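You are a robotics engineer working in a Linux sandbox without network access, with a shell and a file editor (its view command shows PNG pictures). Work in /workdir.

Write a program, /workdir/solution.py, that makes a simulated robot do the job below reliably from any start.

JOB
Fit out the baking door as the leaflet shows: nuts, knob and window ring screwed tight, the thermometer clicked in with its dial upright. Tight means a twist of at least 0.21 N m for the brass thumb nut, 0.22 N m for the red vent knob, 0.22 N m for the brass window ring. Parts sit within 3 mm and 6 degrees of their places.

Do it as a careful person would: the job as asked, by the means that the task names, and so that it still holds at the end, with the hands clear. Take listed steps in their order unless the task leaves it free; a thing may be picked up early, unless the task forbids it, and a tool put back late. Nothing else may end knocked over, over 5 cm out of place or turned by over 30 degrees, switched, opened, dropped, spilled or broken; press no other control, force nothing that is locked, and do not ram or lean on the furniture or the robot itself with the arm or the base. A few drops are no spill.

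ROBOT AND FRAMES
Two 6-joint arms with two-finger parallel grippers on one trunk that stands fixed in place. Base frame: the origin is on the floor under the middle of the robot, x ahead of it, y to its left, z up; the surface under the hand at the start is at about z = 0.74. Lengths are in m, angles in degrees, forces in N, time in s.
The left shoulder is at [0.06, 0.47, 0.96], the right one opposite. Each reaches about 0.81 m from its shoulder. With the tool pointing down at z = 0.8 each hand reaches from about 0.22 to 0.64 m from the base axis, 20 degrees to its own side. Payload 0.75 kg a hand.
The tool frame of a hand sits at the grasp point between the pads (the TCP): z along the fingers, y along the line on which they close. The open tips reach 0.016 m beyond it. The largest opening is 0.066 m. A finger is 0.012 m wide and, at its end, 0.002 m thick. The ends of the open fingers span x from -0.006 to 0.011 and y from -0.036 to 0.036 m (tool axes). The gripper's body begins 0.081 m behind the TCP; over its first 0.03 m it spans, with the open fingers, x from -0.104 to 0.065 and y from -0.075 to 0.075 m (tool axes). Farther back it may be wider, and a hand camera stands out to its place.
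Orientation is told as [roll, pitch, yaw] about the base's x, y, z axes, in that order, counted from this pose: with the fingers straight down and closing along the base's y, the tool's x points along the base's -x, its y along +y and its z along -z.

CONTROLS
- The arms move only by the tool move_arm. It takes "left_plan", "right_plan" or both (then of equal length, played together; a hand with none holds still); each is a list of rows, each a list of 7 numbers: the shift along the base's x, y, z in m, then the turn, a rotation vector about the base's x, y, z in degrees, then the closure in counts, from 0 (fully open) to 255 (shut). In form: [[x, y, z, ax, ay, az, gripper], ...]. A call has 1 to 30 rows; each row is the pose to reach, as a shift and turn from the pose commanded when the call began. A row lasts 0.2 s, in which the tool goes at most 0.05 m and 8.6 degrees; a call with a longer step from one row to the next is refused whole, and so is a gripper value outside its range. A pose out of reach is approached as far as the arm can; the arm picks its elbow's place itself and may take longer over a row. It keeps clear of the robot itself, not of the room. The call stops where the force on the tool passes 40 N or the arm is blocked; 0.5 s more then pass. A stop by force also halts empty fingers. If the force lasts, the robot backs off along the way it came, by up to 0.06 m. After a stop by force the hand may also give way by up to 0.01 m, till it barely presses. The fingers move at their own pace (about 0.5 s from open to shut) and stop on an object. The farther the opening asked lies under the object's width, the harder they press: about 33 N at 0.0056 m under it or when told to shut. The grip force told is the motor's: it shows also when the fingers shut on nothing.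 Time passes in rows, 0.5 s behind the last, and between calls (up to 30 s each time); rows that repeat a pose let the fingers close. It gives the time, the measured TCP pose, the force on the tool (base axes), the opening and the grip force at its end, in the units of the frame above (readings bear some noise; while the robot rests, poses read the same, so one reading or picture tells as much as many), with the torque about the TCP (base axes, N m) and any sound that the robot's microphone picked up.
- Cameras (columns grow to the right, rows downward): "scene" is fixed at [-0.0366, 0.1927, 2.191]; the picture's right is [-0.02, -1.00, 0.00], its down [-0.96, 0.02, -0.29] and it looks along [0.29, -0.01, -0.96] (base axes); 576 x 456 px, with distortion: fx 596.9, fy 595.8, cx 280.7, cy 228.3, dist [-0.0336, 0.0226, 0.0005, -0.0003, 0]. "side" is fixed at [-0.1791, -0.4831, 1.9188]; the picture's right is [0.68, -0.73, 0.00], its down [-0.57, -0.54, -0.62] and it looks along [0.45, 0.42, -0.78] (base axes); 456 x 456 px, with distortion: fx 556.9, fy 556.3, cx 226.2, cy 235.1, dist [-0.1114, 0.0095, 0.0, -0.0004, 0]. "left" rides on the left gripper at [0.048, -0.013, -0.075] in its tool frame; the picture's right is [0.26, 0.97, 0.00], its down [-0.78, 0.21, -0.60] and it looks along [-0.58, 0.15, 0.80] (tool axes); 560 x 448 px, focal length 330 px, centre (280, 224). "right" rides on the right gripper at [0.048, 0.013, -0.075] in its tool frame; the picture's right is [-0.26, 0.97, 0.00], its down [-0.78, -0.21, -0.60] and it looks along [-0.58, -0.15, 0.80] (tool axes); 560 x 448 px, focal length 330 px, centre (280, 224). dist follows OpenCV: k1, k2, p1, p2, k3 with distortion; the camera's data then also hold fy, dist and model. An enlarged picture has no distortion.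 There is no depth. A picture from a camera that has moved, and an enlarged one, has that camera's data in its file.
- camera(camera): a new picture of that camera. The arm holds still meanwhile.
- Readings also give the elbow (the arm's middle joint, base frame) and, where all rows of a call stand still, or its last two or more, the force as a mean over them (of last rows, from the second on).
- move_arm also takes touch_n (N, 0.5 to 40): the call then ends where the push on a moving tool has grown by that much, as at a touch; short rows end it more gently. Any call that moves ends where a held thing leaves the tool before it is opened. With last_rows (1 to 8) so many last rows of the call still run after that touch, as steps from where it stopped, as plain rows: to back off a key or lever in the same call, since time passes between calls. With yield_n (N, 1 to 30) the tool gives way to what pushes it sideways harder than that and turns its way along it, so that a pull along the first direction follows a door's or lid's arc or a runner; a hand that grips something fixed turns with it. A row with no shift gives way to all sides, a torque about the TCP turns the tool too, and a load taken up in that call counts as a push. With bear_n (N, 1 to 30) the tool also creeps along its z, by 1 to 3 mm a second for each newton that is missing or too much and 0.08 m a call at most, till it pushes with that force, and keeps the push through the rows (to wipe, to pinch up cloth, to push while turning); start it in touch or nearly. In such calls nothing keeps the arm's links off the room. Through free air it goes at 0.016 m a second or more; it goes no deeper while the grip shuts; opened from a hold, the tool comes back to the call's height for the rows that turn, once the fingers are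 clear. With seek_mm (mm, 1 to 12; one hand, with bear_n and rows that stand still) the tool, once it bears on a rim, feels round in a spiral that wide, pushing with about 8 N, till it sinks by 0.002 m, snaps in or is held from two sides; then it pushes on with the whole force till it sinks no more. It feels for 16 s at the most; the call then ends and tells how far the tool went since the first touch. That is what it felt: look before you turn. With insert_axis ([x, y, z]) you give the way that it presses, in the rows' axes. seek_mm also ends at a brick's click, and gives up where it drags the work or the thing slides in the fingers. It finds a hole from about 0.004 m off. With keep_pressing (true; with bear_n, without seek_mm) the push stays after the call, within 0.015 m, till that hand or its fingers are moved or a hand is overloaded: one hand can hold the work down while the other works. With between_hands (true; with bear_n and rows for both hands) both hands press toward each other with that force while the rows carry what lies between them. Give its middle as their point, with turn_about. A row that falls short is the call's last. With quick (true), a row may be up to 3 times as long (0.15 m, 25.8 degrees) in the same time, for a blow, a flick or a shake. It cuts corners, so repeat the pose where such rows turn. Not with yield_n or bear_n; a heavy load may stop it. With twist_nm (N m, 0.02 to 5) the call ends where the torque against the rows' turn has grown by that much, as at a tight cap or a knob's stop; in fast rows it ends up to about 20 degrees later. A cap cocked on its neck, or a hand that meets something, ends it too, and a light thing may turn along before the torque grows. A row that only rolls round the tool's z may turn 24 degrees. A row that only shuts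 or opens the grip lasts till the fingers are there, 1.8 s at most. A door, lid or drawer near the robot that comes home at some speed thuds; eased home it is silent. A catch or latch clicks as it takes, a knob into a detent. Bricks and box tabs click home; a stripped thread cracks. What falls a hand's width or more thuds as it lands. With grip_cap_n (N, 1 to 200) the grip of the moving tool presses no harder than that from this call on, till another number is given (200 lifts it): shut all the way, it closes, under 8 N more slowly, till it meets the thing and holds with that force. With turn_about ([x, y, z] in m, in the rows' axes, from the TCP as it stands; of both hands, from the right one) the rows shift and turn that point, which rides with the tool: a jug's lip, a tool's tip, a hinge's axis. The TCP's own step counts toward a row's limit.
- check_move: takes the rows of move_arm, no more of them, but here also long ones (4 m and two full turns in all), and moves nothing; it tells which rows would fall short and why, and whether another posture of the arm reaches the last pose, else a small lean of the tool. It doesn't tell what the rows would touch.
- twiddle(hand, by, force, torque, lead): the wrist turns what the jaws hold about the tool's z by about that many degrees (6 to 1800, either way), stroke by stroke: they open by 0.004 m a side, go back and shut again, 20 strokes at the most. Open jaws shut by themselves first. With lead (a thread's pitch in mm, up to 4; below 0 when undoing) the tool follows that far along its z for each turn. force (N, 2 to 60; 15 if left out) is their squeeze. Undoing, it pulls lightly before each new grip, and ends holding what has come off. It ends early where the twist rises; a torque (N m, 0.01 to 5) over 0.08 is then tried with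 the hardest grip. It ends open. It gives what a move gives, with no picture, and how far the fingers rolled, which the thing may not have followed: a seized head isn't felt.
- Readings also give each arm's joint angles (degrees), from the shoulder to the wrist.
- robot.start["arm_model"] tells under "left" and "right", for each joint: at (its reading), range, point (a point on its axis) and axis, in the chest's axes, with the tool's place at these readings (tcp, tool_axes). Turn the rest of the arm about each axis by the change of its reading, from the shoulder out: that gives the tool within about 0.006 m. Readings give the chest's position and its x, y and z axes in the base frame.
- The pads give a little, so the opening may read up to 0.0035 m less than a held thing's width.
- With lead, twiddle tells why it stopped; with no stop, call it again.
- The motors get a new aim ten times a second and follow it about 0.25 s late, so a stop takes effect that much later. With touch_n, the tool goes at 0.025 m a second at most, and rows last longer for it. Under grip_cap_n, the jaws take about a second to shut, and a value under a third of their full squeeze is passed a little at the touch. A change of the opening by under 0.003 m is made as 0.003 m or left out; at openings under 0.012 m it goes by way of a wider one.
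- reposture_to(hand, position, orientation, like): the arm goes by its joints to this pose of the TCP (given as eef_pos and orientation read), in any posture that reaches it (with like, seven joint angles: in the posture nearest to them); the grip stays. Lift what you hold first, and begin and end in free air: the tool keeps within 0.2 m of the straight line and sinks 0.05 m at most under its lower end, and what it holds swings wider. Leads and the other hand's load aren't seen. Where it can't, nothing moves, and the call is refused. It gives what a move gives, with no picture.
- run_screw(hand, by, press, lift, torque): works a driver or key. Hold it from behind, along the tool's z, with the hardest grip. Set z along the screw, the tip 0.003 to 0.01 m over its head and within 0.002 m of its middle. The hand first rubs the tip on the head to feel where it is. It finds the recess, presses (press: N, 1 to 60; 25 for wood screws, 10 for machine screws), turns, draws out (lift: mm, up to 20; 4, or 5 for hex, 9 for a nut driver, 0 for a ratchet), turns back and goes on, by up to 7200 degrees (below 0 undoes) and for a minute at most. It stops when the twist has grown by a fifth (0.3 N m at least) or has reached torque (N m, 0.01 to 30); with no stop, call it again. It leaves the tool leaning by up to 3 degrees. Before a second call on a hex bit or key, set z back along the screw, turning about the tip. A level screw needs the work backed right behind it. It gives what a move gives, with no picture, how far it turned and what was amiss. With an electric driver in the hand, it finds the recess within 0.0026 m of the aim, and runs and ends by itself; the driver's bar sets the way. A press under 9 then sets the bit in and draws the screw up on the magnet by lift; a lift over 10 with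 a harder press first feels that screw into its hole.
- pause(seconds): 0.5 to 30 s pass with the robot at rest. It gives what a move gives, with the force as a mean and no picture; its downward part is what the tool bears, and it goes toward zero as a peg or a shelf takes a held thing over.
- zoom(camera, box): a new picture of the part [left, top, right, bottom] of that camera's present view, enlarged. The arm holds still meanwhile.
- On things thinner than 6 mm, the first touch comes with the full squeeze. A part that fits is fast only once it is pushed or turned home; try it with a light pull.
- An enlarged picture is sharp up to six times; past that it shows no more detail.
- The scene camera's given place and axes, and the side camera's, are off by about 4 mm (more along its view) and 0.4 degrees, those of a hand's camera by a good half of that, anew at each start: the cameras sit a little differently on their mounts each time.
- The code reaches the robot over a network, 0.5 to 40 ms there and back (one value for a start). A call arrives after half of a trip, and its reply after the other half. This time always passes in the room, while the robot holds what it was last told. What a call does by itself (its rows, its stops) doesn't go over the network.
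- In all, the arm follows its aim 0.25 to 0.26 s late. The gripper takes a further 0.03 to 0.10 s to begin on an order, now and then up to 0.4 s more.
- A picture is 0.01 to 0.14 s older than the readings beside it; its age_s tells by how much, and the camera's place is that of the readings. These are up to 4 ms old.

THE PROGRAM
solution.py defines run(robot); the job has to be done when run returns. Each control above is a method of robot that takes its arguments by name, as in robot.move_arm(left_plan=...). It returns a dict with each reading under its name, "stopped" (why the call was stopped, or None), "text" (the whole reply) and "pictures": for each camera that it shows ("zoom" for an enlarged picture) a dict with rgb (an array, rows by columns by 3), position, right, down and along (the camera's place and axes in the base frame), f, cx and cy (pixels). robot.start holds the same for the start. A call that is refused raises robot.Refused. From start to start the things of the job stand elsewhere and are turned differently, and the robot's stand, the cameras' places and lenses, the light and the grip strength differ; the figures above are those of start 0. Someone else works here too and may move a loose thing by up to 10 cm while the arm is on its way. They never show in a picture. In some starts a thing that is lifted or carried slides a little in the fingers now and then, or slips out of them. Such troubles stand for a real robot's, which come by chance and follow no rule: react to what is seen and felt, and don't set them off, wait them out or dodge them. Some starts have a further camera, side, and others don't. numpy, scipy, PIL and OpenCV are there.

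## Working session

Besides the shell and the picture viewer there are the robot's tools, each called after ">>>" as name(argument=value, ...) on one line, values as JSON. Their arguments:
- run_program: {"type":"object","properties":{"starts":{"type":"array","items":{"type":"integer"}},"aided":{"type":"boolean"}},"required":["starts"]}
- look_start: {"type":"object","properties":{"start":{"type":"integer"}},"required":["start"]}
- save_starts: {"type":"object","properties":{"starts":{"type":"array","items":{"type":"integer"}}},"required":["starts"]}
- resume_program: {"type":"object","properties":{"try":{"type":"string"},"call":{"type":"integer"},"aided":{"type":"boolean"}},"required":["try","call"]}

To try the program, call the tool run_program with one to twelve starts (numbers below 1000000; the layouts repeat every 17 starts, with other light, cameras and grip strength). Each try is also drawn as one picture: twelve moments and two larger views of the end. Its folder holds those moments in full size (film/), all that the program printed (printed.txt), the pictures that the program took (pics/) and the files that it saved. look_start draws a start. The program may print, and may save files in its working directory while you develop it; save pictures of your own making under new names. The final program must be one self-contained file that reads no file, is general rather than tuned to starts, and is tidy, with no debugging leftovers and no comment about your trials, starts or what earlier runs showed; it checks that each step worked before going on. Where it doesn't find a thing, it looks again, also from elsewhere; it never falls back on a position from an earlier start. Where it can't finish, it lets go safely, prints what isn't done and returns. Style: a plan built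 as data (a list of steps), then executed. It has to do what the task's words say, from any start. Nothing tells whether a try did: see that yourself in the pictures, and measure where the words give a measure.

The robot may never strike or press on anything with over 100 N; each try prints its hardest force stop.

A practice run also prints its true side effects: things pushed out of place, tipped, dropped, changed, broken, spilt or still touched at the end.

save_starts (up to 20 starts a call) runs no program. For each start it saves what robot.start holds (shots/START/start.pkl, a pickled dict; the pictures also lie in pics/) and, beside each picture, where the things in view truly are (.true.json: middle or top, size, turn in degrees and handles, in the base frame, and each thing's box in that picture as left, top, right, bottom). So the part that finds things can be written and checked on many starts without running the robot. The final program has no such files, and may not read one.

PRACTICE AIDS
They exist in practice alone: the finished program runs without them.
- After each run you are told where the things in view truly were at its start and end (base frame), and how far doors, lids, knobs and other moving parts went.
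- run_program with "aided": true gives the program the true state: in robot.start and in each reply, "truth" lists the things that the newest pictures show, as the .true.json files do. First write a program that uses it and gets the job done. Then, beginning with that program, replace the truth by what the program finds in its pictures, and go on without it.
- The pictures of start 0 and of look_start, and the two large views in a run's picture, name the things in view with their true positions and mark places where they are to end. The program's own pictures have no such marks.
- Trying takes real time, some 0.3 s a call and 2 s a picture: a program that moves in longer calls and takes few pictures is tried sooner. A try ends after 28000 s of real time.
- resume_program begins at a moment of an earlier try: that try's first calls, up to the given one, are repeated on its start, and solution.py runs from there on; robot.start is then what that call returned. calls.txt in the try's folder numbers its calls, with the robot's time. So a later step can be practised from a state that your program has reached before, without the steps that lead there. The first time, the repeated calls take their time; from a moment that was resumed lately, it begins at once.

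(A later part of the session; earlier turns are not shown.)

```bash
cd /workdir; cat src/70_hands.py src/60_room.py
```

```text
# ---------------------------------------------------------------------------------- handling

LEVEL = ([1, 0, 0], [0, 1, 0])
HOVER = 0.05


def rise(arm, load=NO_LOAD):
    """Lift the hand till it clears everything."""
    goal = aloft(arm.tool, load)
    if goal.p[2] - arm.tool.p[2] > 0.021:
        arm.glide(within_reach(arm, goal))


def drawn_back(arm, q):
    """Joint angles with the hand turned as it is, but higher up and at a middling reach."""
    _, wrist, tool = arm.chain.links(q)
    drawn = arm.shoulder + rot_z(q[0]) @ [0.38, 0, max(wrist[2] - arm.shoulder[2] + 0.06, 0.2)]
    back = arm.chain.joints(tool.shifted(drawn - wrist))
    return q if back is None else back


def travel(arm, room, tool, load=NO_LOAD):
    """Rise clear of everything and swing to above this pose."""
    rise(arm, load)
    goal = arm.solved(arm.chain, within_reach(arm, aloft(tool, load)))
    first, second = (drawn_back(arm, q) for q in (arm.q, goal))
    ways = ([goal], [first, goal], [second, goal], [first, second, goal])
    arm.swing(*next((way for way in ways if room.lets_pass(arm, way, load)), ways[-1]))


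def hover(arm, room, tool, height, load=NO_LOAD):
    """Go to at most this height above a pose."""
    travel(arm, room, tool, load)
    if arm.tool.p[2] > tool.p[2] + height + 0.01 or norm(arm.miss(tool)[:2]) > 0.01:
        arm.glide(tool.raised(min(height, -arm.miss(tool)[2])))


def park(arm, room):
    """Take the arm out to the side, where it hides nothing and is out of the other's way."""
    side = 78 * arm.outward
    tool = Pose(arm.shoulder + rot_z(side) @ [0.36, 0, 0.05], tool_axes(side))
    if norm(arm.miss(tool)) > 0.05:
        travel(arm, room, tool)


def look_from(arm, room, target, yaw, lean, distance, roll=0):
    """Point the hand camera at a target, with the hand turned by yaw from the arm's line; gives whether it can."""
    axes = tool_axes(heading(target - arm.shoulder) + yaw, lean) @ rot_x(roll)
    eye = target - distance * axes @ arm.mount.R @ unit([0, -0.27, 1])
    tool = within_reach(arm, Pose(eye - axes @ arm.mount.p, axes), 0.56)
    if arm.chain.leeway(tool) < 4 or room.crowding(tool.raised(-0.03), FULL_OPENING):
        return False
    travel(arm, room, tool.raised(-0.02))
    return True


def calibrate(arm, room, door):
    """Look at the door with the hand turned in different ways until the arm's errors are known."""
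    stances = ((-60, 60, 0, 15, 0.33), (0, 0, 0, 12, 0.29), (-20, 30, 65, 0, 0.27, 15), (-20, 30, -70, 5, 0.27, -15),
               (-70, 90, 150, -5, 0.28), (-40, 40, -140, -5, 0.28), (40, 0, -15, 25, 0.27),
               (-60, 80, 30, 10, 0.3, -10), (-60, 80, -30, 10, 0.3, 10))
    views, seen = [], 0
    for x, y, *stance in stances:
        if seen < 6 and look_from(arm, room, door.apply([x * MM, y * MM * arm.outward, DOOR.TOP]), *stance):
            views.append(arm.look())
            seen += bool(arm.sight_door(views[-1], door, rough=True))
    if seen < 4 or not arm.sight_fingers(views):
        raise Trouble(f"the {arm.side} camera could not make out the door and the fingers")


def convincing(match):
    return match.share > 0.45 and match.count > 25


def sight_loose(arm, part, reach):
    """Fit a part that rests within reach of where it is thought to be, maybe another way up; gives whether it does."""
    def fitted(pose, turns):
        tipped = 20 < pose.tilt < 160
        guesses = [pose.turned_about(Part(kind, pose).centre, rot_z(turn))
                   for turn in (turns if tipped or kind.period else [0])]
        tilting = 2 if tipped or kind is THERMOMETER else 0.3
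        return locate(view, kind.shape, guesses, grid(reach, MM, LEVEL), MM, [5, 5, 1.5, tilting, tilting, 4])

    kind, corners = part.kind, np.vstack(part.hulls)
    view = arm.look(np.vstack([corners + shift for shift in grid(reach, reach, LEVEL)]))
    pose, match = fitted(part.pose, range(-12, 13, 3))
    if match.share < 0.78:
        place = np.r_[part.centre[:2], corners[:, 2].min()]
        for other in [fitted(kind.resting(place, 0, tilt), range(0, 360, 6)) for tilt in kind.tilts]:
            if convincing(other[1]) and other[1].share > match.share + 0.1 and other[1].count > 0.7 * match.count:
                pose, match = other
    if convincing(match):
        part.pose = pose
    return convincing(match)


def sight_held(arm, kind, hold):
    """Fit the held part, which may have slid in the fingers; gives its pose in the tool frame, or None."""
    corners = hold.apply(np.vstack(kind.shape.hulls))
    view = arm.look(arm.tool.apply(np.vstack([corners + shift for shift in grid(7 * MM, 7 * MM, np.eye(3))])))
    tool, sigma = arm.tool, [3, 0.7, 3, 1, 4, 2]
    pose, match = refine(view, kind.shape, tool @ hold, sigma, 1.5 * MM, tool.R)
    if match.share < 0.8:
        waist = hold.apply(kind.pinch * MM * UP)
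        guesses = [tool @ hold.turned_about(waist, rot_y(turn)) for turn in range(-24, 25, 4)]
        slid = locate(view, kind.shape, guesses, grid(12 * MM, 0.8 * MM, tool.R.T[[0, 2]]), 0.8 * MM, sigma, tool.R, 5)
        if slid[1].share > match.share + 0.08:
            pose, match = slid
    return tool.inverse() @ pose if convincing(match) else None


def straddle(arm, grasp, part):
    """Bring the open fingers down on both sides of the part."""
    tool = grasp.tool(part.pose)
    back = unit(UP - tool.R[2, 1] * tool.R[:, 1])
    arm.opening = grasp.opening
    arm.settle(tool.shifted((((np.vstack(part.hulls) - part.waist) @ back).max() + 10 * MM) * back), TCP, MM)
    for short in (1.5 * MM, 0, 0):
        miss = arm.miss(tool.shifted(short * back))
        if miss @ back < -MM:
            arm.slide((miss + (miss @ back) * back) / 2)
    miss = arm.miss(tool)
    if norm(miss - np.clip(miss @ back, 0, 5 * MM) * back) > 4 * MM:
        raise Trouble(f"the fingers did not get round the {part.kind.name}")


def holding(arm, grasp):
    return abs(arm.width - grasp.width + 1.5 * MM) < 3.2 * MM


def pinch(arm, grasp):
    arm.open(0)
    if not holding(arm, grasp):
        raise Trouble(f"the fingers did not close on the {grasp.kind.name}")


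def lower(arm, home, tip, entry, rest):
    """Feed a held part down its guide, pressing where it sticks above rest; gives how high above home it stops."""
    forces, lag = [3, 6, 9], 0
    while True:
        miss = arm.miss(home, tip)
        step = np.clip(-miss[2] - rest, 4 * MM, 15 * MM) if -miss[2] < entry - 4 * MM else 4 * MM
        arm.slide(np.r_[miss[:2] / 2, -step])
        height = -arm.miss(home, tip)[2]
        lag = max(lag + step + miss[2] + height, 0)
        if height < -3 * MM:
            return height
        if lag > 5 * MM:
            if height < rest or not forces or height > entry - 2 * MM and len(forces) < 3:
                return height
            arm.press(tip, forces.pop(0), wiggle=2)
            arm.send([arm.q + arm.pushing(tip, 0)])
            lag = 2 * MM


def let_go(arm, opening):
    arm.open(opening)
    arm.glide(within_reach(arm, arm.tool.raised(min(HOVER, aloft(arm.tool).p[2] - arm.tool.p[2])), 0.597), 0.015)
    arm.opening = FULL_OPENING
    if arm.astray:
        arm.regain_aim()


class Strokes:
    """A hand that turns a seated part about its upright axis; its angle runs clockwise from 0 to span."""
    PITCH = 1.25 * MM

    def __init__(self, arm, grasp, span, part):
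        self.arm, self.grasp, self.span, self.part = arm, grasp, span, part
        self.angle, self.turned = 0, 0
        self.tip = grasp.tool(part.pose).local(part.waist)

    def tool(self, angle):
        return self.grasp.tool(self.part.pose @ Pose(R=rot_z(-angle)))

    @property
    def offset(self):
        """Where the part is from its place between the fingers, in the tool's axes."""
        return self.arm.tool.local(self.part.waist) - self.tip

    def turn_to(self, angle, step, push=0):
        """Turn the hand, upright in rows of this step, with this further lead in its joints."""
        arm = self.arm
        angles = np.linspace(self.angle, angle, int(2 + abs(angle - self.angle) / (8 if self.grasp.lean else step)))[1:]
        if self.grasp.lean:
            arm.drive([arm.solved(arm.chain, self.tool(angle)) for angle in angles], push)
        else:
            arm.send([arm.q + push + (angle - self.angle) * np.eye(6)[5] for angle in angles])
        self.angle = angle + self.tool(angle).offset_from(arm.tool)[5]

    def grip_at(self, angle):
        """Turn the open hand to this angle and take hold."""
        arm = self.arm
        if abs(angle - self.angle) > 1:
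            self.turn_to(angle, 23)
        for _ in range(2):
            if abs(self.offset[0]) > 1.2 * MM or norm(self.offset) > 2.5 * MM:
                arm.glide(self.tool(angle))
        if abs(self.offset[0]) > 2.5 * MM or norm(self.offset) > 4.5 * MM:
            let_go(arm, self.grasp.opening)
            straddle(arm, replace(self.grasp, yaw=self.grasp.yaw - angle), self.part)
        pinch(arm, self.grasp)
        self.angle = angle + self.tool(angle).offset_from(arm.tool)[5]

    def release(self):
        self.arm.open(self.grasp.opening)

    def turn(self, turn):
        """Turn the part by so much, in as many strokes as that takes."""
        count = int(1 + abs(turn) / self.span)
        for stroke in [turn / count] * count:
            self.grip_at(np.clip(self.angle, max(-stroke, 0), self.span - max(stroke, 0)))
            self.turn_to(self.angle + stroke, 11)
            self.release()

    def twist_by(self, turn, newtons):
        """Turn the gripped part on while bearing down on it; gives the twist at the end."""
        arm, goal = self.arm, self.angle + turn
        push = arm.pushing(self.tip, newtons) - arm.pushing(self.tip, 0) * (1 if self.grasp.lean else 0.6)
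        self.turned += turn
        self.turn_to(goal, 13, push)
        self.turned -= goal - self.angle
        self.part.pose = self.part.pose.shifted(-self.offset[1] * arm.tool.R[:, 1] * [1, 1, 0])
        return arm.twist / np.cos(np.radians(self.grasp.lean))

    def tighten(self, twist, due):
        """Screw the part on till it resists with this twist, or the fingers keep slipping at nearly as much.

        It runs down in long strokes, and in small steps where it drags or nears the turn at which it is due.
        """
        step, twists = np.degrees(3 * MM / self.grasp.width), [0, 0]
        self.grip_at(0)
        while len(twists) < 300:
            if self.angle > self.span - step or abs(self.offset[0]) > 3 * MM:
                self.release()
                self.grip_at(0)
            free = due - 100 - self.turned if max(twists[-3:]) < 0.55 * twist else 0
            turn = np.clip(min(free, self.span - self.angle), step, 150)
            twists.append(self.twist_by(turn, 1.5 if self.turned < 400 else 0))
            self.part.pose = self.part.pose.raised(-self.PITCH * turn / 360 * (self.turned < due))
            slipping = sum(felt > 0.72 * twist for felt in twists) >= 12
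            if min(twists[-2:]) > twist or twists[-1] > 1.35 * twist or slipping:
                return
        raise Trouble(f"the {self.part.kind.name} does not get tight")


def needle_heading(view, pose):
    """Where the red needle points on the dial of a thermometer at this pose, or None if it isn't seen."""
    cells = 0.25 * MM * np.stack([*np.mgrid[-130:131, -130:131], np.zeros((261, 261))], -1)
    pixels = view.project(pose.apply(THERMOMETER.shape.height * UP) + cells)
    red, green, blue = np.moveaxis(view.colours(pixels) + 2, 2, 0)
    redness = np.log(2 * red / (green + blue))
    reddish = (redness > np.median(redness[90:-90, 90:-90]) + 0.3) & view.shows(pixels)
    count, labels = cv2.connectedComponents(np.uint8(reddish))
    patches = sorted((cells[labels == k][:, :2] for k in range(1, count)), key=len, reverse=True)
    for patch in patches:
        if len(patch) > 120:
            spread, axes = np.linalg.eigh(np.cov(patch.T))
            across, along = patch.mean(0) @ axes
            if spread[1] > 30 * spread[0] and abs(across) < 10 * MM and 3 * MM < abs(along) < 21 * MM:
                return heading(axes[:, 1] * np.sign(along))
    return None


# ---------------------------------------------------------------------------------- room to move

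CARRY_HEIGHT = TABLE + 0.125
NARROWER = 5 * MM


def skin(hull, spacing):
    """Points all over the faces of an eight-cornered hull."""
    counts = [int(2 + max(norm(hull[a] - hull[b]), norm(hull[c] - hull[d])) / spacing)
              for a, b, c, d in ((0, 1, 4, 5), (0, 3, 4, 7), (0, 4, 2, 6))]
    cells = np.stack(np.meshgrid(*[np.linspace(0, 1, n) for n in counts]), -1).reshape(-1, 3)
    u, v, w = cells[((cells == 0) | (cells == 1)).any(1)].T[..., None]
    near, far = ((1 - v) * ((1 - u) * a + u * b) + v * ((1 - u) * d + u * c) for a, b, c, d in (hull[:4], hull[4:]))
    return (1 - w) * near + w * far


class Room:
    """The heights of everything on the bench, as they are and widened by growing margins.

    It also knows the poses of the hands at which something has gone wrong.
    """
    CELL, CORNER, CELLS = 2 * MM, np.array([-0.2, -0.9]), (600, 900)
    MARGINS = (0, 3, 7, 14, 22)
    CRAMPED = 80
    FINGER = skin(Hand.FINGER, 6 * MM)
    CARRIAGE = skin(Hand.CARRIAGE, 12 * MM)
    BODY = np.vstack([skin(hull, 14 * MM) for hull in Hand.BODY])

    def __init__(self, hulls, mishaps):
        heights = np.full(self.CELLS, TABLE, np.float32)
        for hull in sorted(hulls, key=lambda hull: hull[:, 2].max()):
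            cv2.fillConvexPoly(heights, cv2.convexHull(self.cells(hull)[:, ::-1].astype(np.int32)), hull[:, 2].max())
        self.heights = [cv2.dilate(heights, cv2.getStructuringElement(cv2.MORPH_ELLIPSE, (k, k)))
                        for k in 2 * (np.array(self.MARGINS) // 2) + 1]
        self.mishaps = mishaps

    def cells(self, points):
        return np.round((points[:, :2] - self.CORNER) / self.CELL).astype(int)

    def intrusion(self, points, level):
        at = np.clip(self.cells(points), 0, np.array(self.CELLS) - 1)
        return float((self.heights[level][at[:, 0], at[:, 1]] - points[:, 2]).max())

    def crowding(self, tool, opening):
        """0 if the hand has ample room here, more as it nears something; infinite if it touches, opened less too."""
        for level, cost in ((3, 0), (2, 6), (1, 25), (0, self.CRAMPED)):
            if level in (3, 0):
                width = opening - NARROWER * (level == 0)
                fingers = tool.apply(np.vstack(Hand.both(self.FINGER, width)))
                body = tool.apply(np.vstack(Hand.both(self.CARRIAGE, width) + [self.BODY]))
            if (self.intrusion(fingers, level) <= 1.5 * MM * (level == 0)
                    and self.intrusion(body, level + 1) < (1 - 5 * level) * MM):
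                return cost
        return np.inf

    def mishaps_near(self, tool):
        return sum(norm(other.p - tool.p) < 0.08 and np.trace(other.R.T @ tool.R) > 2.75 for other in self.mishaps)

    def lets_pass(self, arm, stations, load):
        """Whether the hand and the points of its load stay well clear on a swing through the stations."""
        points = np.vstack(Hand.both(self.FINGER, arm.width) + [self.BODY, load])
        for a, b in zip([arm.q] + stations, stations):
            for share in np.linspace(0, 1, int(3 + np.abs(b - a).max() / 3))[1:-1]:
                if self.intrusion(arm.chain.tool(a + share * (b - a)).apply(points), 3) > -8 * MM:
                    return False
        return True


@dataclass
class Grasp:
    """A way to hold a kind of part: the hand faces yaw in the part's frame and leans from its axis.

    With a roll of 90 degrees it pinches the thermometer's dial by its faces instead of its rim.
    A deep grasp has the part farther up the fingers; a narrow one opens less.
    """
    kind: Kind
    yaw: float
    lean: float
    roll: float = 0
    deep: bool = False
    narrow: bool = False

    def tool(self, pose):
        axes = tool_axes(self.yaw, self.lean) @ rot_z(self.roll)
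        depth = 30 if self.roll else 9 if self.deep or self.kind is THERMOMETER else 13
        pads = [2.5 if self.lean else 0, 0, depth]
        return pose @ Pose(MM * (self.kind.pinch * UP - axes @ pads), axes)

    @property
    def width(self):
        return (15 if self.roll else self.kind.width) * MM

    @property
    def opening(self):
        return min(self.width + 14 * MM, FULL_OPENING) - NARROWER * self.narrow


NO_LOAD = np.zeros((0, 3))
HAND_CORNERS = np.vstack(Hand.jaws(FULL_OPENING) + Hand.BODY)


def aloft(tool, load=NO_LOAD):
    """The tool's pose straight above this one at which hand and load clear everything on the door."""
    lowest = tool.apply(np.vstack([HAND_CORNERS, load]))[:, 2].min()
    return tool.raised(max(CARRY_HEIGHT - lowest, 0.02))


def within_reach(arm, tool, reach=0.585):
    """The pose, drawn toward the shoulder if the arm would be nearly stretched there."""
    wrist = tool.p - Chain.HAND * tool.R[:, 2] - arm.shoulder
    beyond = norm(wrist[:2]) - np.sqrt(reach ** 2 - wrist[2] ** 2)
    return tool.shifted(-max(beyond, 0) * unit(wrist * [1, 1, 0]))


def strain(arm, room, grasp, pose, lifted=True):
    """How awkward it is for the arm to hold a part at this pose so; infinite if it cannot."""
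    tool = grasp.tool(pose)
    if tool.R[2, 2] > -0.48 or (leeway := arm.chain.leeway(tool)) < 0:
        return np.inf
    if lifted:
        above = aloft(tool, tool.local(pose.apply(np.vstack(grasp.kind.shape.hulls))))
        drawn = within_reach(arm, above)
        if arm.chain.leeway(drawn) < -2 or norm(drawn.p - above.p) > 0.025:
            return np.inf
    q, lean = arm.chain.joints(tool), angle_between(tool.R[:, 2], -UP)
    stretch = 0.7 * max(58 - q[2], 0) + 2 * max(46 - q[2], 0) + 2 * max(q[1] - 60, 0) + 1.2 * max(24 - q[4], 0)
    posture = 0.02 * np.abs(q[[3, 5]]).sum() + max(6 - leeway, 0) + 0.4 * np.clip(-grasp.lean, 0, 40)
    surroundings = room.crowding(tool, grasp.opening) + 25 * room.mishaps_near(tool)
    return surroundings + 0.2 * lean + 0.004 * lean ** 2 + stretch + posture


class Router:
    """Chooses the arm and the grasp with which to carry a part, by way of a resting place if need be."""
    RESTS = MM * np.array([(x, side * y, 0) for side in (1, -1)
                           for x, y in ((-110, 120), (-65, 120), (25, 130), (-110, 250), (20, 250))] + [(35, 0, 0)])

    def __init__(self, arms, room, kind):
        self.arms, self.room, self.kind, self.known = arms, room, kind, {}
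        leans = [*range(-152, 153, 8), 36, 44]
        self.styles = [(lean, 0) for lean in leans] + [(90, 90), (90, -90)] * (kind is THERMOMETER)

    def yaws(self, pose):
        """The yaws from which a part at this pose may be taken, each with a penalty."""
        if 20 < pose.tilt < 160:
            level = round(heading(pose.R[2]))
            return [((level + side + aslant) % 360, abs(aslant)) for side in (0, 180) for aslant in (0, -20, 20)]
        if self.kind is DISC:
            return [(yaw, 0) for yaw in range(0, 360, 15) if 30 <= yaw % 90 <= 60]  # not above its holes
        return [(yaw, 0) for yaw in range(0, 360, 180 if self.kind is BAR else 15)]

    def holds(self, arm, pose, style):
        """The strain and yaw of each grasp that is possible at this pose."""
        if (arm, pose, style) not in self.known:
            strains = [(penalty + strain(arm, self.room, Grasp(self.kind, yaw, *style), pose), yaw)
                       for yaw, penalty in self.yaws(pose)]
            self.known[arm, pose, style] = [item for item in strains if item[0] < np.inf]
        return self.known[arm, pose, style]

    def leg(self, source, target):
        """The least strain, with its arm, its grasp and the target turned to suit."""
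        best = (np.inf,)
        for arm in self.arms:
            for style in self.styles:
                if all(abs(pose.tilt - abs(style[0])) < 62 for pose in (source, target)):
                    pairs = [(a + b, start, end) for a, start in self.holds(arm, source, style)
                             for b, end in self.holds(arm, target, style)
                             if (end - start) % (self.kind.period or 1) == 0]
                    if pairs and min(pairs)[0] < best[0]:
                        cost, start, end = min(pairs)
                        best = (cost, arm, Grasp(self.kind, start, *style), target @ Pose(R=rot_z(end - start)))
        return best

    def rests(self, source, door):
        """Free places on the door and beside it, with the part upright or lying."""
        attitudes = []
        if self.kind is not THERMOMETER and source.tilt < 120:
            attitudes += [(yaw, 0) for yaw in ((0, 45, 90, 135) if self.kind is BAR else [0])]
        if self.kind is THERMOMETER or source.tilt > 20:
            attitudes += [(yaw, 90) for yaw in range(0, 360, 45)]
        for place in door.apply(self.RESTS):
            place[2] = DOOR.level(door, place)
            for yaw, tilt in attitudes:
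                rest = self.kind.resting(place, door.yaw + yaw, tilt)
                corners = rest.apply(np.vstack(self.kind.shape.hulls))
                points = np.vstack([place + share * (corners - place) for share in np.linspace(0, 1, 7)])
                points[:, 2] = place[2]
                flat = all(DOOR.level(door, corner) == place[2] for corner in corners)
                if flat and self.room.intrusion(points, 3) < MM:
                    yield rest

    def route(self, source, seat, door):
        """The strain of the way to a seat on the door; its first leg's arm, grasp and target; whether that ends it."""
        seat = door @ seat
        cost, *leg = self.leg(source, seat)
        best = (cost, *leg, True)
        if cost > 45:
            for rest in self.rests(source, door):
                onward = self.leg(rest, seat)[0] + 30
                if onward < best[0]:
                    cost, *leg = self.leg(source, rest)
                    best = min(best, (cost + onward, *leg, False), key=lambda way: way[0])
        return best


def turning_grasp(arms, room, kind, seat):
    """The arm and the grasp that turn a seated part best, and by how much they can turn it clockwise."""
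    best = (np.inf,)
    for arm in arms:
        for lean in (0, 12, 18, 24, 30, 36, 42, -12, -20, -28):
            grasps = [Grasp(kind, yaw, lean, deep=True) for yaw in range(0, 360, 5)]
            strains = [strain(arm, room, grasp, seat, lifted=False) for grasp in grasps]
            joints = [arm.chain.joints(grasp.tool(seat)) for grasp in grasps]
            for first, grasp in enumerate(grasps):
                if strains[first] == np.inf or strain(arm, room, grasp, seat) == np.inf:
                    continue
                run = [strains[first]]
                for k in range(1, 23 if lean else 61):
                    run.append(strains[first - k])
                    if run[-1] == np.inf or np.abs(joints[first - k] - joints[first - k + 1]).max() > 15:
                        break
                    cost = 0.6 * sum(run) / len(run) + 0.4 * max(run) + 300 / k
                    if cost < best[0]:
                        best = (cost, arm, grasp, 5 * k)
    if best[0] == np.inf or best[3] < 15:
        raise Trouble(f"no hand can turn the {kind.name}")
    return best[1:]


def pressing_grasp(arms, room, kind, poses):
    """The arm and the most upright grasp with which the hand can follow a part down through these poses."""
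    ways = [(arm, Grasp(kind, yaw, lean)) for arm in arms for lean in (0, 6, 12, 18, 24, 30, 36, -10, -20)
            for yaw in range(0, 360, 10)]
    costs = [max(strain(arm, room, grasp, pose) for pose in poses) + 0.6 * abs(grasp.lean) for arm, grasp in ways]
    if min(costs) == np.inf:
        raise Trouble(f"no hand can press on the {kind.name}")
    return ways[np.argmin(costs)]
```

```bash
cd /workdir; grep -v -E "glide|settle|swing|  open|  press|slide|door (left|right)|TEXT" runs/018_start68/dev.txt | cut -c1-260 | sed -n '20,140p'
```

```text
[88 205] refine sight_held thumb nut share 0.67 n 93 sc 0.60 d [ 0.05  0.05 -0.38  1.11  0.48 -0.1 ] tilt 179.2 T [(array([-121.,  246.,    8.]), 132.0, 0), (array([165., 341.,  27.]), -23.0, 180)]
[88 205] locate sight_held thumb nut share 0.87 n 120 sc 0.51 d [-0.   -0.02  0.07 -0.25 -0.21  0.09] tilt 179.3 T [(array([-121.,  246.,    8.]), 132.0, 0), (array([165., 341.,  27.]), -23.0, 180)]
[93 212] lowered 2.3 miss [-1.21 -0.06 -2.33] [0.23 0.45 0.18]
[106 222] survey [0.4  0.19 0.74] 0.17564502618215597 [('sight glass', array([614., 197., 740.]), 0), ('bush', array([ 377., -203.,  740.]), 0), ('window ring', array([446., -55., 740.]), 0), ('thermometer', array([321., 578., 742.]), 64), ('spacer', array([61
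[106 222] ===== fit left thumb nut 0 real 638
[106 222] take thumb nut left 0 0 0 [566.53 527.84 740.  ] tilt 0
[109 238] locate fitted thumb nut share 0.40 n 51 sc 0.68 d [ 3.09  2.17 -0.68 -0.    0.    0.  ] tilt 0.0 T [(array([-121.,  246.,    8.]), 132.0, 0), (array([166., 342.,  10.]), -23.0, 179)]
[109 238] locate fitted thumb nut share 0.39 n 50 sc 0.67 d [ 3.09  2.17 -0.66 -0.    0.    0.  ] tilt 0.0 T [(array([-121.,  246.,    8.]), 132.0, 0), (array([166., 342.,  10.]), -23.0, 179)]
[109 238] locate fitted thumb nut share 0.19 n 23 sc 0.67 d [ 12.65  14.22  -0.08  -0.29  -0.45 114.28] tilt 90.4 T [(array([-121.,  246.,    8.]), 132.0, 0), (array([166., 342.,  10.]), -23.0, 179)]
[109 238] locate fitted thumb nut share 0.88 n 142 sc 0.54 d [ 3.98  2.44  0.26 -0.01  0.02 -0.  ] tilt 180.0 T [(array([-121.,  246.,    8.]), 132.0, 0), (array([166., 342.,  10.]), -23.0, 179)]
[109 238] take thumb nut left 255 144 0 [570.51 530.28 756.26] tilt 180
[113 251] locate fitted thumb nut share 0.72 n 114 sc 0.52 d [-0.21 -0.59 -0.98 -0.01  0.01  0.02] tilt 180.0 T [(array([-121.,  246.,    8.]), 132.0, 0), (array([166., 342.,  10.]), -23.0, 179)]
[113 251] locate fitted thumb nut share 0.31 n 40 sc 0.71 d [-0.05 -0.47 -0.51  0.   -0.   -0.01] tilt 0.0 T [(array([-121.,  246.,    8.]), 132.0, 0), (array([166., 342.,  10.]), -23.0, 179)]
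[113 251] locate fitted thumb nut share 0.21 n 31 sc 0.63 d [-13.94   3.     0.16  -0.29   0.24 -78.79] tilt 90.4 T [(array([-121.,  246.,    8.]), 132.0, 0), (array([166., 342.,  10.]), -23.0, 179)]
[113 251] locate fitted thumb nut share 0.70 n 112 sc 0.50 d [-0.21 -0.59 -0.98 -0.01  0.01  0.02] tilt 180.0 T [(array([-121.,  246.,    8.]), 132.0, 0), (array([166., 342.,  10.]), -23.0, 179)]
[119 260] put [-59.34 125.66  46.9 ] yaw -45 tilt 90
[123 268] refine sight_held thumb nut share 0.77 n 106 sc 0.61 d [-0.19 -0.16 -0.85 -1.21  1.16 -0.04] tilt 88.8 T [(array([-121.,  246.,    8.]), 132.0, 0), (array([-66., 122.,  65.]), -44.0, 89)]
[123 268] locate sight_held thumb nut share 0.81 n 112 sc 0.61 d [-0.48 -0.5  -0.97 -2.04  2.01  0.  ] tilt 87.7 T [(array([-121.,  246.,    8.]), 132.0, 0), (array([-66., 122.,  65.]), -44.0, 89)]
[131 280] lowered -0.4 miss [-1.63  0.12  0.39] [ 0.11 -0.44  0.2 ]
[133 283] take thumb nut left 255 56 0 [343.18 313.1  786.9 ] tilt 90
[137 303] locate fitted thumb nut share 0.68 n 86 sc 0.49 d [-6.1   5.2   0.13  0.05 -0.05 -1.21] tilt 90.1 T [(array([-121.,  246.,    8.]), 132.0, 0), (array([-71., 126.,  47.]), -46.0, 90)]
[137 303] locate fitted thumb nut share 0.20 n 23 sc 0.56 d [-9.88  3.48 -0.   -0.    0.    0.  ] tilt 0.0 T [(array([-121.,  246.,    8.]), 132.0, 0), (array([-71., 126.,  47.]), -46.0, 90)]
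[137 303] locate fitted thumb nut share 0.74 n 95 sc 0.52 d [ -0.64  19.04   0.13  -0.04  -0.09 134.07] tilt 90.1 T [(array([-121.,  246.,    8.]), 132.0, 0), (array([-71., 126.,  47.]), -46.0, 90)]
[137 303] locate fitted thumb nut share 0.30 n 47 sc 0.60 d [-5.94  6.1   0.18 -0.    0.    0.  ] tilt 180.0 T [(array([-121.,  246.,    8.]), 132.0, 0), (array([-71., 126.,  47.]), -46.0, 90)]
[145 317] put [-15.  75.  90.] yaw -60 tilt 0
[148 324] refine sight_held thumb nut share 0.83 n 73 sc 0.28 d [ 0.42  0.11 -0.64 -0.    0.12  0.01] tilt 0.4 T [(array([-121.,  246.,    8.]), 132.0, 0), (array([-16.,  76., 131.]), 4.0, 0)]
[158 337] lowered 8.0 miss [-0.83  0.1  -7.98] [ 0.18  0.23 -0.34]
[162 340] locate sight_seated thumb nut share 0.84 n 102 sc 0.47 d [ 0.15 -0.07  0.05  0.    0.08 -0.  ] tilt 0.1 T [(array([-121.,  246.,    8.]), 132.0, 0), (array([-15.,  75., 105.]), 3.0, 0)]
[162 340] seated left thumb nut True 8.0
[162 340] ===== flip vent knob 0 real 997
[162 340] take vent knob right 75 56 0 [ 594.96 -221.35  740.  ] tilt 0
[168 358] locate fitted vent knob share 0.91 n 43 sc 0.41 d [-0.59 -4.03  0.13 -0.02 -0.01 -0.  ] tilt 0.0 T [(array([ 191., -411.,   10.]), 122.0, 0)]
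[174 369] put [ 183.4  -402.12   17.8 ] yaw -135 tilt 90
[179 381] refine sight_held vent knob share 0.67 n 56 sc 0.49 d [-0.92  0.02  1.37  0.21 -0.34  0.89] tilt 89.4 T [(array([ 193., -406.,   38.]), 46.0, 90)]
[179 381] locate sight_held vent knob share 0.70 n 57 sc 0.69 d [-1.08 -0.2   2.38  0.46 -0.01  0.96] tilt 89.8 T [(array([ 193., -406.,   38.]), 46.0, 90)]
[184 388] lowered 0.0 miss [-0.77 -1.6  -0.01] [0.01 0.66 0.46]
[186 391] take vent knob right 235 -128 0 [ 587.54 -213.93  757.8 ] tilt 90
[191 401] locate fitted vent knob share 0.17 n 24 sc 0.51 d [ 10.35  14.61   0.04   0.1    0.08 -12.26] tilt 90.1 T [(array([ 223., -376.,   18.]), -136.0, 90)]
[191 401] locate fitted vent knob share 0.17 n 18 sc 0.59 d [  2.78 -13.37   0.02  -0.    -0.     0.  ] tilt 0.0 T [(array([ 223., -376.,   18.]), -136.0, 90)]
[191 401] locate fitted vent knob share 0.22 n 22 sc 0.60 d [ 16.72  26.54   0.03   0.09   0.12 108.78] tilt 89.9 T [(array([ 223., -376.,   18.]), -136.0, 90)]
[191 401] locate fitted vent knob share 0.11 n 14 sc 0.66 d [  3.14 -14.92  -0.03  -0.    -0.     0.  ] tilt 180.0 T [(array([ 223., -376.,   18.]), -136.0, 90)]
[192 401] locate fitted vent knob share 0.54 n 73 sc 0.62 d [25.28 25.78  0.29  0.15  0.14 -6.36] tilt 90.2 T [(array([ 223., -376.,   18.]), -136.0, 90)]
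[192 401] locate fitted vent knob share 0.28 n 28 sc 0.64 d [22.79 26.88 -0.17 -0.   -0.    0.  ] tilt 0.0 T [(array([ 223., -376.,   18.]), -136.0, 90)]
[192 401] locate fitted vent knob share 0.58 n 78 sc 0.61 d [  18.21   44.06    0.21   -0.01    0.04 -142.76] tilt 90.0 T [(array([ 223., -376.,   18.]), -136.0, 90)]
[192 401] locate fitted vent knob share 0.31 n 41 sc 0.64 d [27.82 20.25  0.03 -0.   -0.   -0.01] tilt 180.0 T [(array([ 223., -376.,   18.]), -136.0, 90)]
[192 401] take vent knob right 255 -128 0 [ 612.82 -188.14  758.09] tilt 90
[196 414] locate fitted vent knob share 0.71 n 107 sc 0.58 d [ 5.9   5.29  0.77 -0.16 -0.14  5.71] tilt 90.0 T [(array([ 223., -376.,   18.]), -136.0, 90)]
[196 414] locate fitted vent knob share 0.28 n 31 sc 0.63 d [10.06  7.1   0.06  0.    0.    0.  ] tilt 0.0 T [(array([ 223., -376.,   18.]), -136.0, 90)]
[196 414] locate fitted vent knob share 0.68 n 104 sc 0.61 d [  -0.53   24.12    0.53    0.11   -0.25 -134.66] tilt 89.8 T [(array([ 223., -376.,   18.]), -136.0, 90)]
[196 414] locate fitted vent knob share 0.28 n 39 sc 0.70 d [13.4   2.69 -0.22 -0.   -0.01  0.  ] tilt 180.0 T [(array([ 223., -376.,   18.]), -136.0, 90)]
[203 427] put [ 215.29 -384.63   21.  ] yaw 150 tilt 180
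[207 437] refine sight_held vent knob share 0.49 n 59 sc 0.53 d [ 0.63  2.12 -0.05 -2.06  0.71 -0.09] tilt 177.4 T [(array([ 217., -382.,   31.]), 161.0, 180)]
[207 437] locate sight_held vent knob share 0.50 n 60 sc 0.55 d [ 0.88  2.84 -0.39 -2.65  0.91 -0.1 ] tilt 176.8 T [(array([ 217., -382.,   31.]), 161.0, 180)]
[213 445] lowered -0.5 miss [-2.67 -1.75  0.46] [-0.55  0.61 -0.27]
[226 456] survey [0.4  0.19 0.74] 0.17564502618215597 [('sight glass', array([614., 197., 740.]), 0), ('bush', array([ 377., -203.,  740.]), 0), ('window ring', array([446., -55., 740.]), 0), ('thermometer', array([321., 578., 742.]), 64), ('spacer', array([61
[226 456] ===== fit vent knob 0 real 1335
[226 456] take vent knob right 0 36 0 [ 620.87 -189.19  740.  ] tilt 0
[230 472] locate fitted vent knob share 0.65 n 62 sc 0.61 d [ 0.41 -5.01 -2.21  0.    0.05  0.  ] tilt 0.1 T [(array([ 219., -380.,   10.]), 161.0, 180)]
[230 472] locate fitted vent knob share 0.65 n 62 sc 0.62 d [ 0.4  -5.01 -2.19  0.    0.06  0.  ] tilt 0.1 T [(array([ 219., -380.,   10.]), 161.0, 180)]
[230 472] locate fitted vent knob share 0.39 n 46 sc 0.65 d [-18.03  -5.33   0.05  -0.23   0.05 -25.1 ] tilt 90.2 T [(array([ 219., -380.,   10.]), 161.0, 180)]
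[230 472] locate fitted vent knob share 0.48 n 62 sc 0.42 d [ 0.92 -5.09  0.74 -0.04 -0.01 -0.  ] tilt 180.0 T [(array([ 219., -380.,   10.]), 161.0, 180)]
[236 481] put [-100.   -0.   66.] yaw 75 tilt 0
[240 488] refine sight_held vent knob share 0.46 n 30 sc 0.59 d [-0.25 -0.55 -0.54 -1.62  0.55 -0.08] tilt 1.5 T [(array([-99.,   1., 109.]), -123.0, 180)]
[240 488] locate sight_held vent knob share 0.52 n 33 sc 0.50 d [-0.32 -0.83  0.57  1.29 -0.48  0.09] tilt 1.6 T [(array([-99.,   1., 109.]), -123.0, 180)]
[251 504] lowered 9.8 miss [-0.71 -1.19 -9.83] [-0.82  0.36  0.09]
[255 506] locate sight_seated vent knob share 0.15 n 10 sc 0.43 d [-0.06  2.11 -7.15 -0.01  0.    0.  ] tilt 0.0 T [(array([-85.,  43.,  43.]), 87.0, 0)]
[255 506] seated vent knob False 9.8
[258 510] locate sight_seated vent knob share 0.30 n 33 sc 0.66 d [-1.49  1.45 -0.93 -0.01 -0.   -0.  ] tilt 0.0 T [(array([-85.,  43.,  43.]), 87.0, 0)]
[258 510] seated vent knob False 9.8
[261 513] locate sight_seated vent knob share 0.00 n 0 sc 9.00 d [  0.    -2.1  -12.83   0.     0.     0.  ] tilt 0.0 T [(array([-85.,  43.,  43.]), 87.0, 0)]
[261 513] seated vent knob False 9.8
[264 518] locate sight_seated vent knob share 0.38 n 3 sc 0.51 d [-1.38  0.7  -9.93  0.    0.    0.  ] tilt 0.0 T [(array([-85.,  43.,  43.]), 87.0, 0)]
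[264 518] seated vent knob False 9.8
[264 518] ===== clear for 0 real 1482
```

```bash
cd /workdir; cat src/35_kinds.py; cat /tmp/n2.py; cat /tmp/n3.py; cat /tmp/n6.py; cat dev/lib.py; cat dev/ed.py
```

```text
@dataclass(eq=False)
class Kind:
    """A sort of part.

    It is pinched so high over its foot (mm), where it is so wide. After a turn by period about its
    axis it is the same again (0: after any turn). It can come to rest at these tilts.
    """
    name: str
    shape: Shape
    colour: str
    pinch: float = 0
    width: float = 0
    period: float = 0
    tilts: tuple = (0, 90)
    count: int = 1

    def resting(self, place, yaw=0, tilt=0):
        """Its pose when it rests on the level of place, with its middle above that place."""
        axes = rot_z(yaw) @ rot_x(tilt)
        middle = axes @ (self.shape.height / 2 * UP)
        lowest = (np.vstack(self.shape.hulls) @ axes.T)[:, 2].min()
        return Pose(place - np.r_[middle[:2], lowest], axes)


GLASS = Kind("sight glass", Turned((0, 0), (17.7, 0), (19, 1.2), (19, 13), (0, 13)), "teal", 10, 38)
BUSH = Kind("bush", Turned((3.5, 0), (7, 0), (8.4, 1.5), (8.4, 16), (14, 16), (14, 28), (5.4, 28), (3.5, 26.4)),
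            "white", 21.5, 28, tilts=(0, 72, 90, 180))
RING = Kind("window ring", Turned((24.3, 0), (27.6, 0), (27.6, 22.8), (26.6, 24), (14.9, 24), (14.9, 20.8),
                                  (24.3, 20.8)), "brass", 12, 56, tilts=(0, 90, 180))
THERMOMETER = Kind("thermometer", Turned((0, 0), (1.5, 0), (2.8, 2.5), (2.8, 44), (6.6, 44), (6.6, 50), (27, 50),
                                         (27, 63.4), (24.3, 65), (0, 65)), "white", 57, 54, tilts=(0, 64, 90, 180))
SPACER = Kind("spacer", Turned((4.5, 1.2), (5.8, 0), (12, 0), (12, 36), (5.8, 36), (4.5, 34.8)),
              "white", 24, 24, count=2)
BAR = Kind("handle bar", Block((210, 30, 22), [(-75, 4.5), (75, 4.5)]), "wood", 14, 30, period=180)
NUT = Kind("thumb nut", Turned((4.3, 1.1), (5.2, 0), (8.2, 0), (8.2, 5.4), (14.9, 5.4), (14.9, 14.95), (13.9, 16),
                               (4.6, 16)), "brass", 11, 30, tilts=(0, 90, 180), count=2)
DISC = Kind("vent disc", Turned((4.5, 0), (44, 0), (44, 4), (13, 4), (13, 18), (4.5, 18),
                                holes=[(x, y, 4, 9.6) for x, y in ((28, 0), (0, 28), (-28, 0), (0, -28))]),
            "white", 11.5, 26, period=90, tilts=(0,))
COLLAR = Kind("collar", Turned((4.5, 1.2), (5.7, 0), (9.5, 0), (9.5, 16), (5.7, 16), (4.5, 14.8)), "brass", 7.5, 19)
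KNOB = Kind("vent knob", Turned((4.3, 0), (7, 0), (7, 6.5), (17.8, 6.5), (17.8, 18), (14.8, 21), (0, 21)),
            "red", 12, 36, tilts=(0, 90, 180))
KINDS = (GLASS, BUSH, RING, THERMOMETER, SPACER, BAR, NUT, DISC, COLLAR, KNOB)
HOLDERS = [Kind("holder", Block((side, side, height), [(0, bore)]), "wood", period=90, tilts=(0,))
           for side, height, bore in ((31, 50, 3.6), (37, 22, 8.8))]
HOLDER_PLATE = rectangle(-12, 12, -39, 39, 5)
LEAFLET = [np.vstack([rectangle(x, x + 25, -212, 212, z) for z in (1.8 * x, min(1.8 * x + 45, 267))])
           for x in range(0, 150, 25)]


@dataclass(eq=False)
class Part:
    kind: Kind
    pose: Pose

    @property
    def hulls(self):
        return [self.pose.apply(hull) for hull in self.kind.shape.hulls]

    @property
    def waist(self):
        return self.pose.apply(self.kind.pinch * MM * UP)

    @property
    def centre(self):
        return self.pose.apply(self.kind.shape.height / 2 * UP)
exec(open('/workdir/dev/lib.py').read())
R=[e for e in load('/workdir/runs/017_start83/rec.pkl') if e['tag']=='thumb nut' and 770<e['n']<840]
ims=[]
for e in R[:8]:
    v=recview(e);im=v.rgb.copy()
    if e['px'] is not None:
        for q,g in zip(e['px'],e['good']):cv2.circle(im,tuple(int(x) for x in q),2,(0,255,0) if g else (255,0,0),-1)
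    im=cv2.resize(im,(400,320));cv2.putText(im,'%d %s'%(e['n'],e['how']),(5,20),0,.6,(255,255,0),1);ims.append(im)
while len(ims)<8:ims.append(ims[0]*0)
cv2.imwrite('/tmp/n1.png',np.vstack([np.hstack(ims[:4]),np.hstack(ims[4:])])[...,::-1])
exec(open('/workdir/dev/lib.py').read())
R={e['n']:e for e in load('/workdir/runs/017_start83/rec.pkl') if e['tag']=='thumb nut' and 770<e['n']<840}
prof=eval(sys.argv[1]);sh=Turned(*prof);ims=[]
for n in (772,797,806,824,827,833):
    e=R[n];v=recview(e);g=Pose(e['pp'],e['pR'])
    if n>780: g=g@Pose([0,0,.021],rot_x(180))
    pose,m=locate(v,sh,[g],grid(7*MM,.7*MM,np.eye(3)) if n>800 else grid(7*MM,.5*MM,LEVEL)+(0.740+.016*(n>780)-g.p[2])*UP,.7*MM,[3,3,2,.5,.5,1]);print(n,m.share,m.count,m.scatter,pose.p*1e3)
    px=m.pixels(m.rows[:,:3],m.x);c=px.mean(0);h=np.ptp(px,axis=0).max()*.6;s=520/(2*h)
    im=cv2.warpAffine(v.rgb,np.array([[s,0,260-s*c[0]],[0,s,260-s*c[1]]]),(520,520),flags=cv2.INTER_CUBIC);im=np.uint8(255*(im/255)**.7)
    for q,gd in zip((px-c)*s+260,m.good):cv2.circle(im,tuple(int(x) for x in q),2,(0,255,0) if gd else (255,0,0),-1)
    ims.append(im)
cv2.imwrite('/tmp/n1.png',np.vstack([np.hstack(ims[:3]),np.hstack(ims[3:])])[...,::-1])
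exec(open('/workdir/dev/lib.py').read())
def mk(p): return Turned((p[0],p[1]),(p[2],0),(p[3],0),(p[3],p[4]),(p[5],p[4]),(p[5],p[6]),(p[7],16),(p[8],16))
p=np.array([4.3,1.1,5.2,8.2,5.6,14.9,15.1,13.9,4.3]);D=[]
for d in sorted(glob.glob('/workdir/runs/017*')):
  for e in load(d+'/rec.pkl'):
    if e['tag']!='thumb nut':continue
    v=recview(e);g=Pose(e['pp'],e['pR']);how=e['how']
    if d[-2:]=='83' and e['n']>780:
        if e['n']>840:continue
        g=locate(v,mk(p),[g@Pose([0,0,.021],rot_x(180))],grid(7*MM,.7*MM,np.eye(3)),.7*MM,[3,3,2,.5,.5,1])[0];how='up'
    elif int(d[-2:])%2:continue
    D.append((how,v,g))
H=np.array([d[0] for d in D])
def ev(p,show=False):
    sh=mk(p);ms=[refine(v,sh,g,[3,3,2,.5,.5,1],.7*MM)[1] for _,v,g in D];s=np.array([m.share-.3*m.scatter for m in ms])
    if show:print({h:np.mean([m.share for m,k in zip(ms,H) if k==h]).round(2) for h in set(H)})
    return np.mean([s[H==h].mean() for h in set(H)])
best=ev(p,True)
for step in (.3,.15,.1):
    for k in (4,5,6,7,8,0):
        for s in (-step,step):
            q=p.copy();q[k]+=s;r=ev(q)
            if r>best+.001:best,p=r,q
    print(p,best)
ev(p,True)
import glob,pickle,json,sys,os
for _f in sorted(glob.glob('/workdir/src/*.py')):
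    exec(compile(open(_f).read(),_f,'exec'))
np.set_printoptions(precision=2,suppress=True,linewidth=200)
def load(p): return pickle.load(open(p,'rb'))
def tp(r,h):return Pose(r[h+'_eef_pos'],Rotation.from_euler('xyz',r[h+'_orientation'],degrees=True).as_matrix()@FINGERS_DOWN)
def truth(s): return json.load(open('/workdir/shots/%d/pics/000_scene.true.json'%(s%17)))['things']

def recview(e):
    rgb=cv2.imdecode(np.frombuffer(e['png'],np.uint8),1); R=e['R']
    v=View(dict(rgb=rgb,f=e['f'],cx=e['c'][0]+.5,cy=e['c'][1]+.5,position=e['p'],right=R[:,0],down=R[:,1],along=R[:,2]))
    v.free=np.unpackbits(e['free'])[:rgb.shape[0]*rgb.shape[1]].reshape(rgb.shape[:2]).copy(); return v
def edit(p,*pairs):
    s=open(p).read()
    for a,b in pairs:
        assert s.count(a)==1,(p,a[:60],s.count(a))
        s=s.replace(a,b)
    open(p,'w').write(s)
def between(p,a,b,new):
    s=open(p).read();i=s.index(a);j=s.index(b,i) if b else len(s)
    open(p,'w').write(s[:i]+new+s[j:])
```

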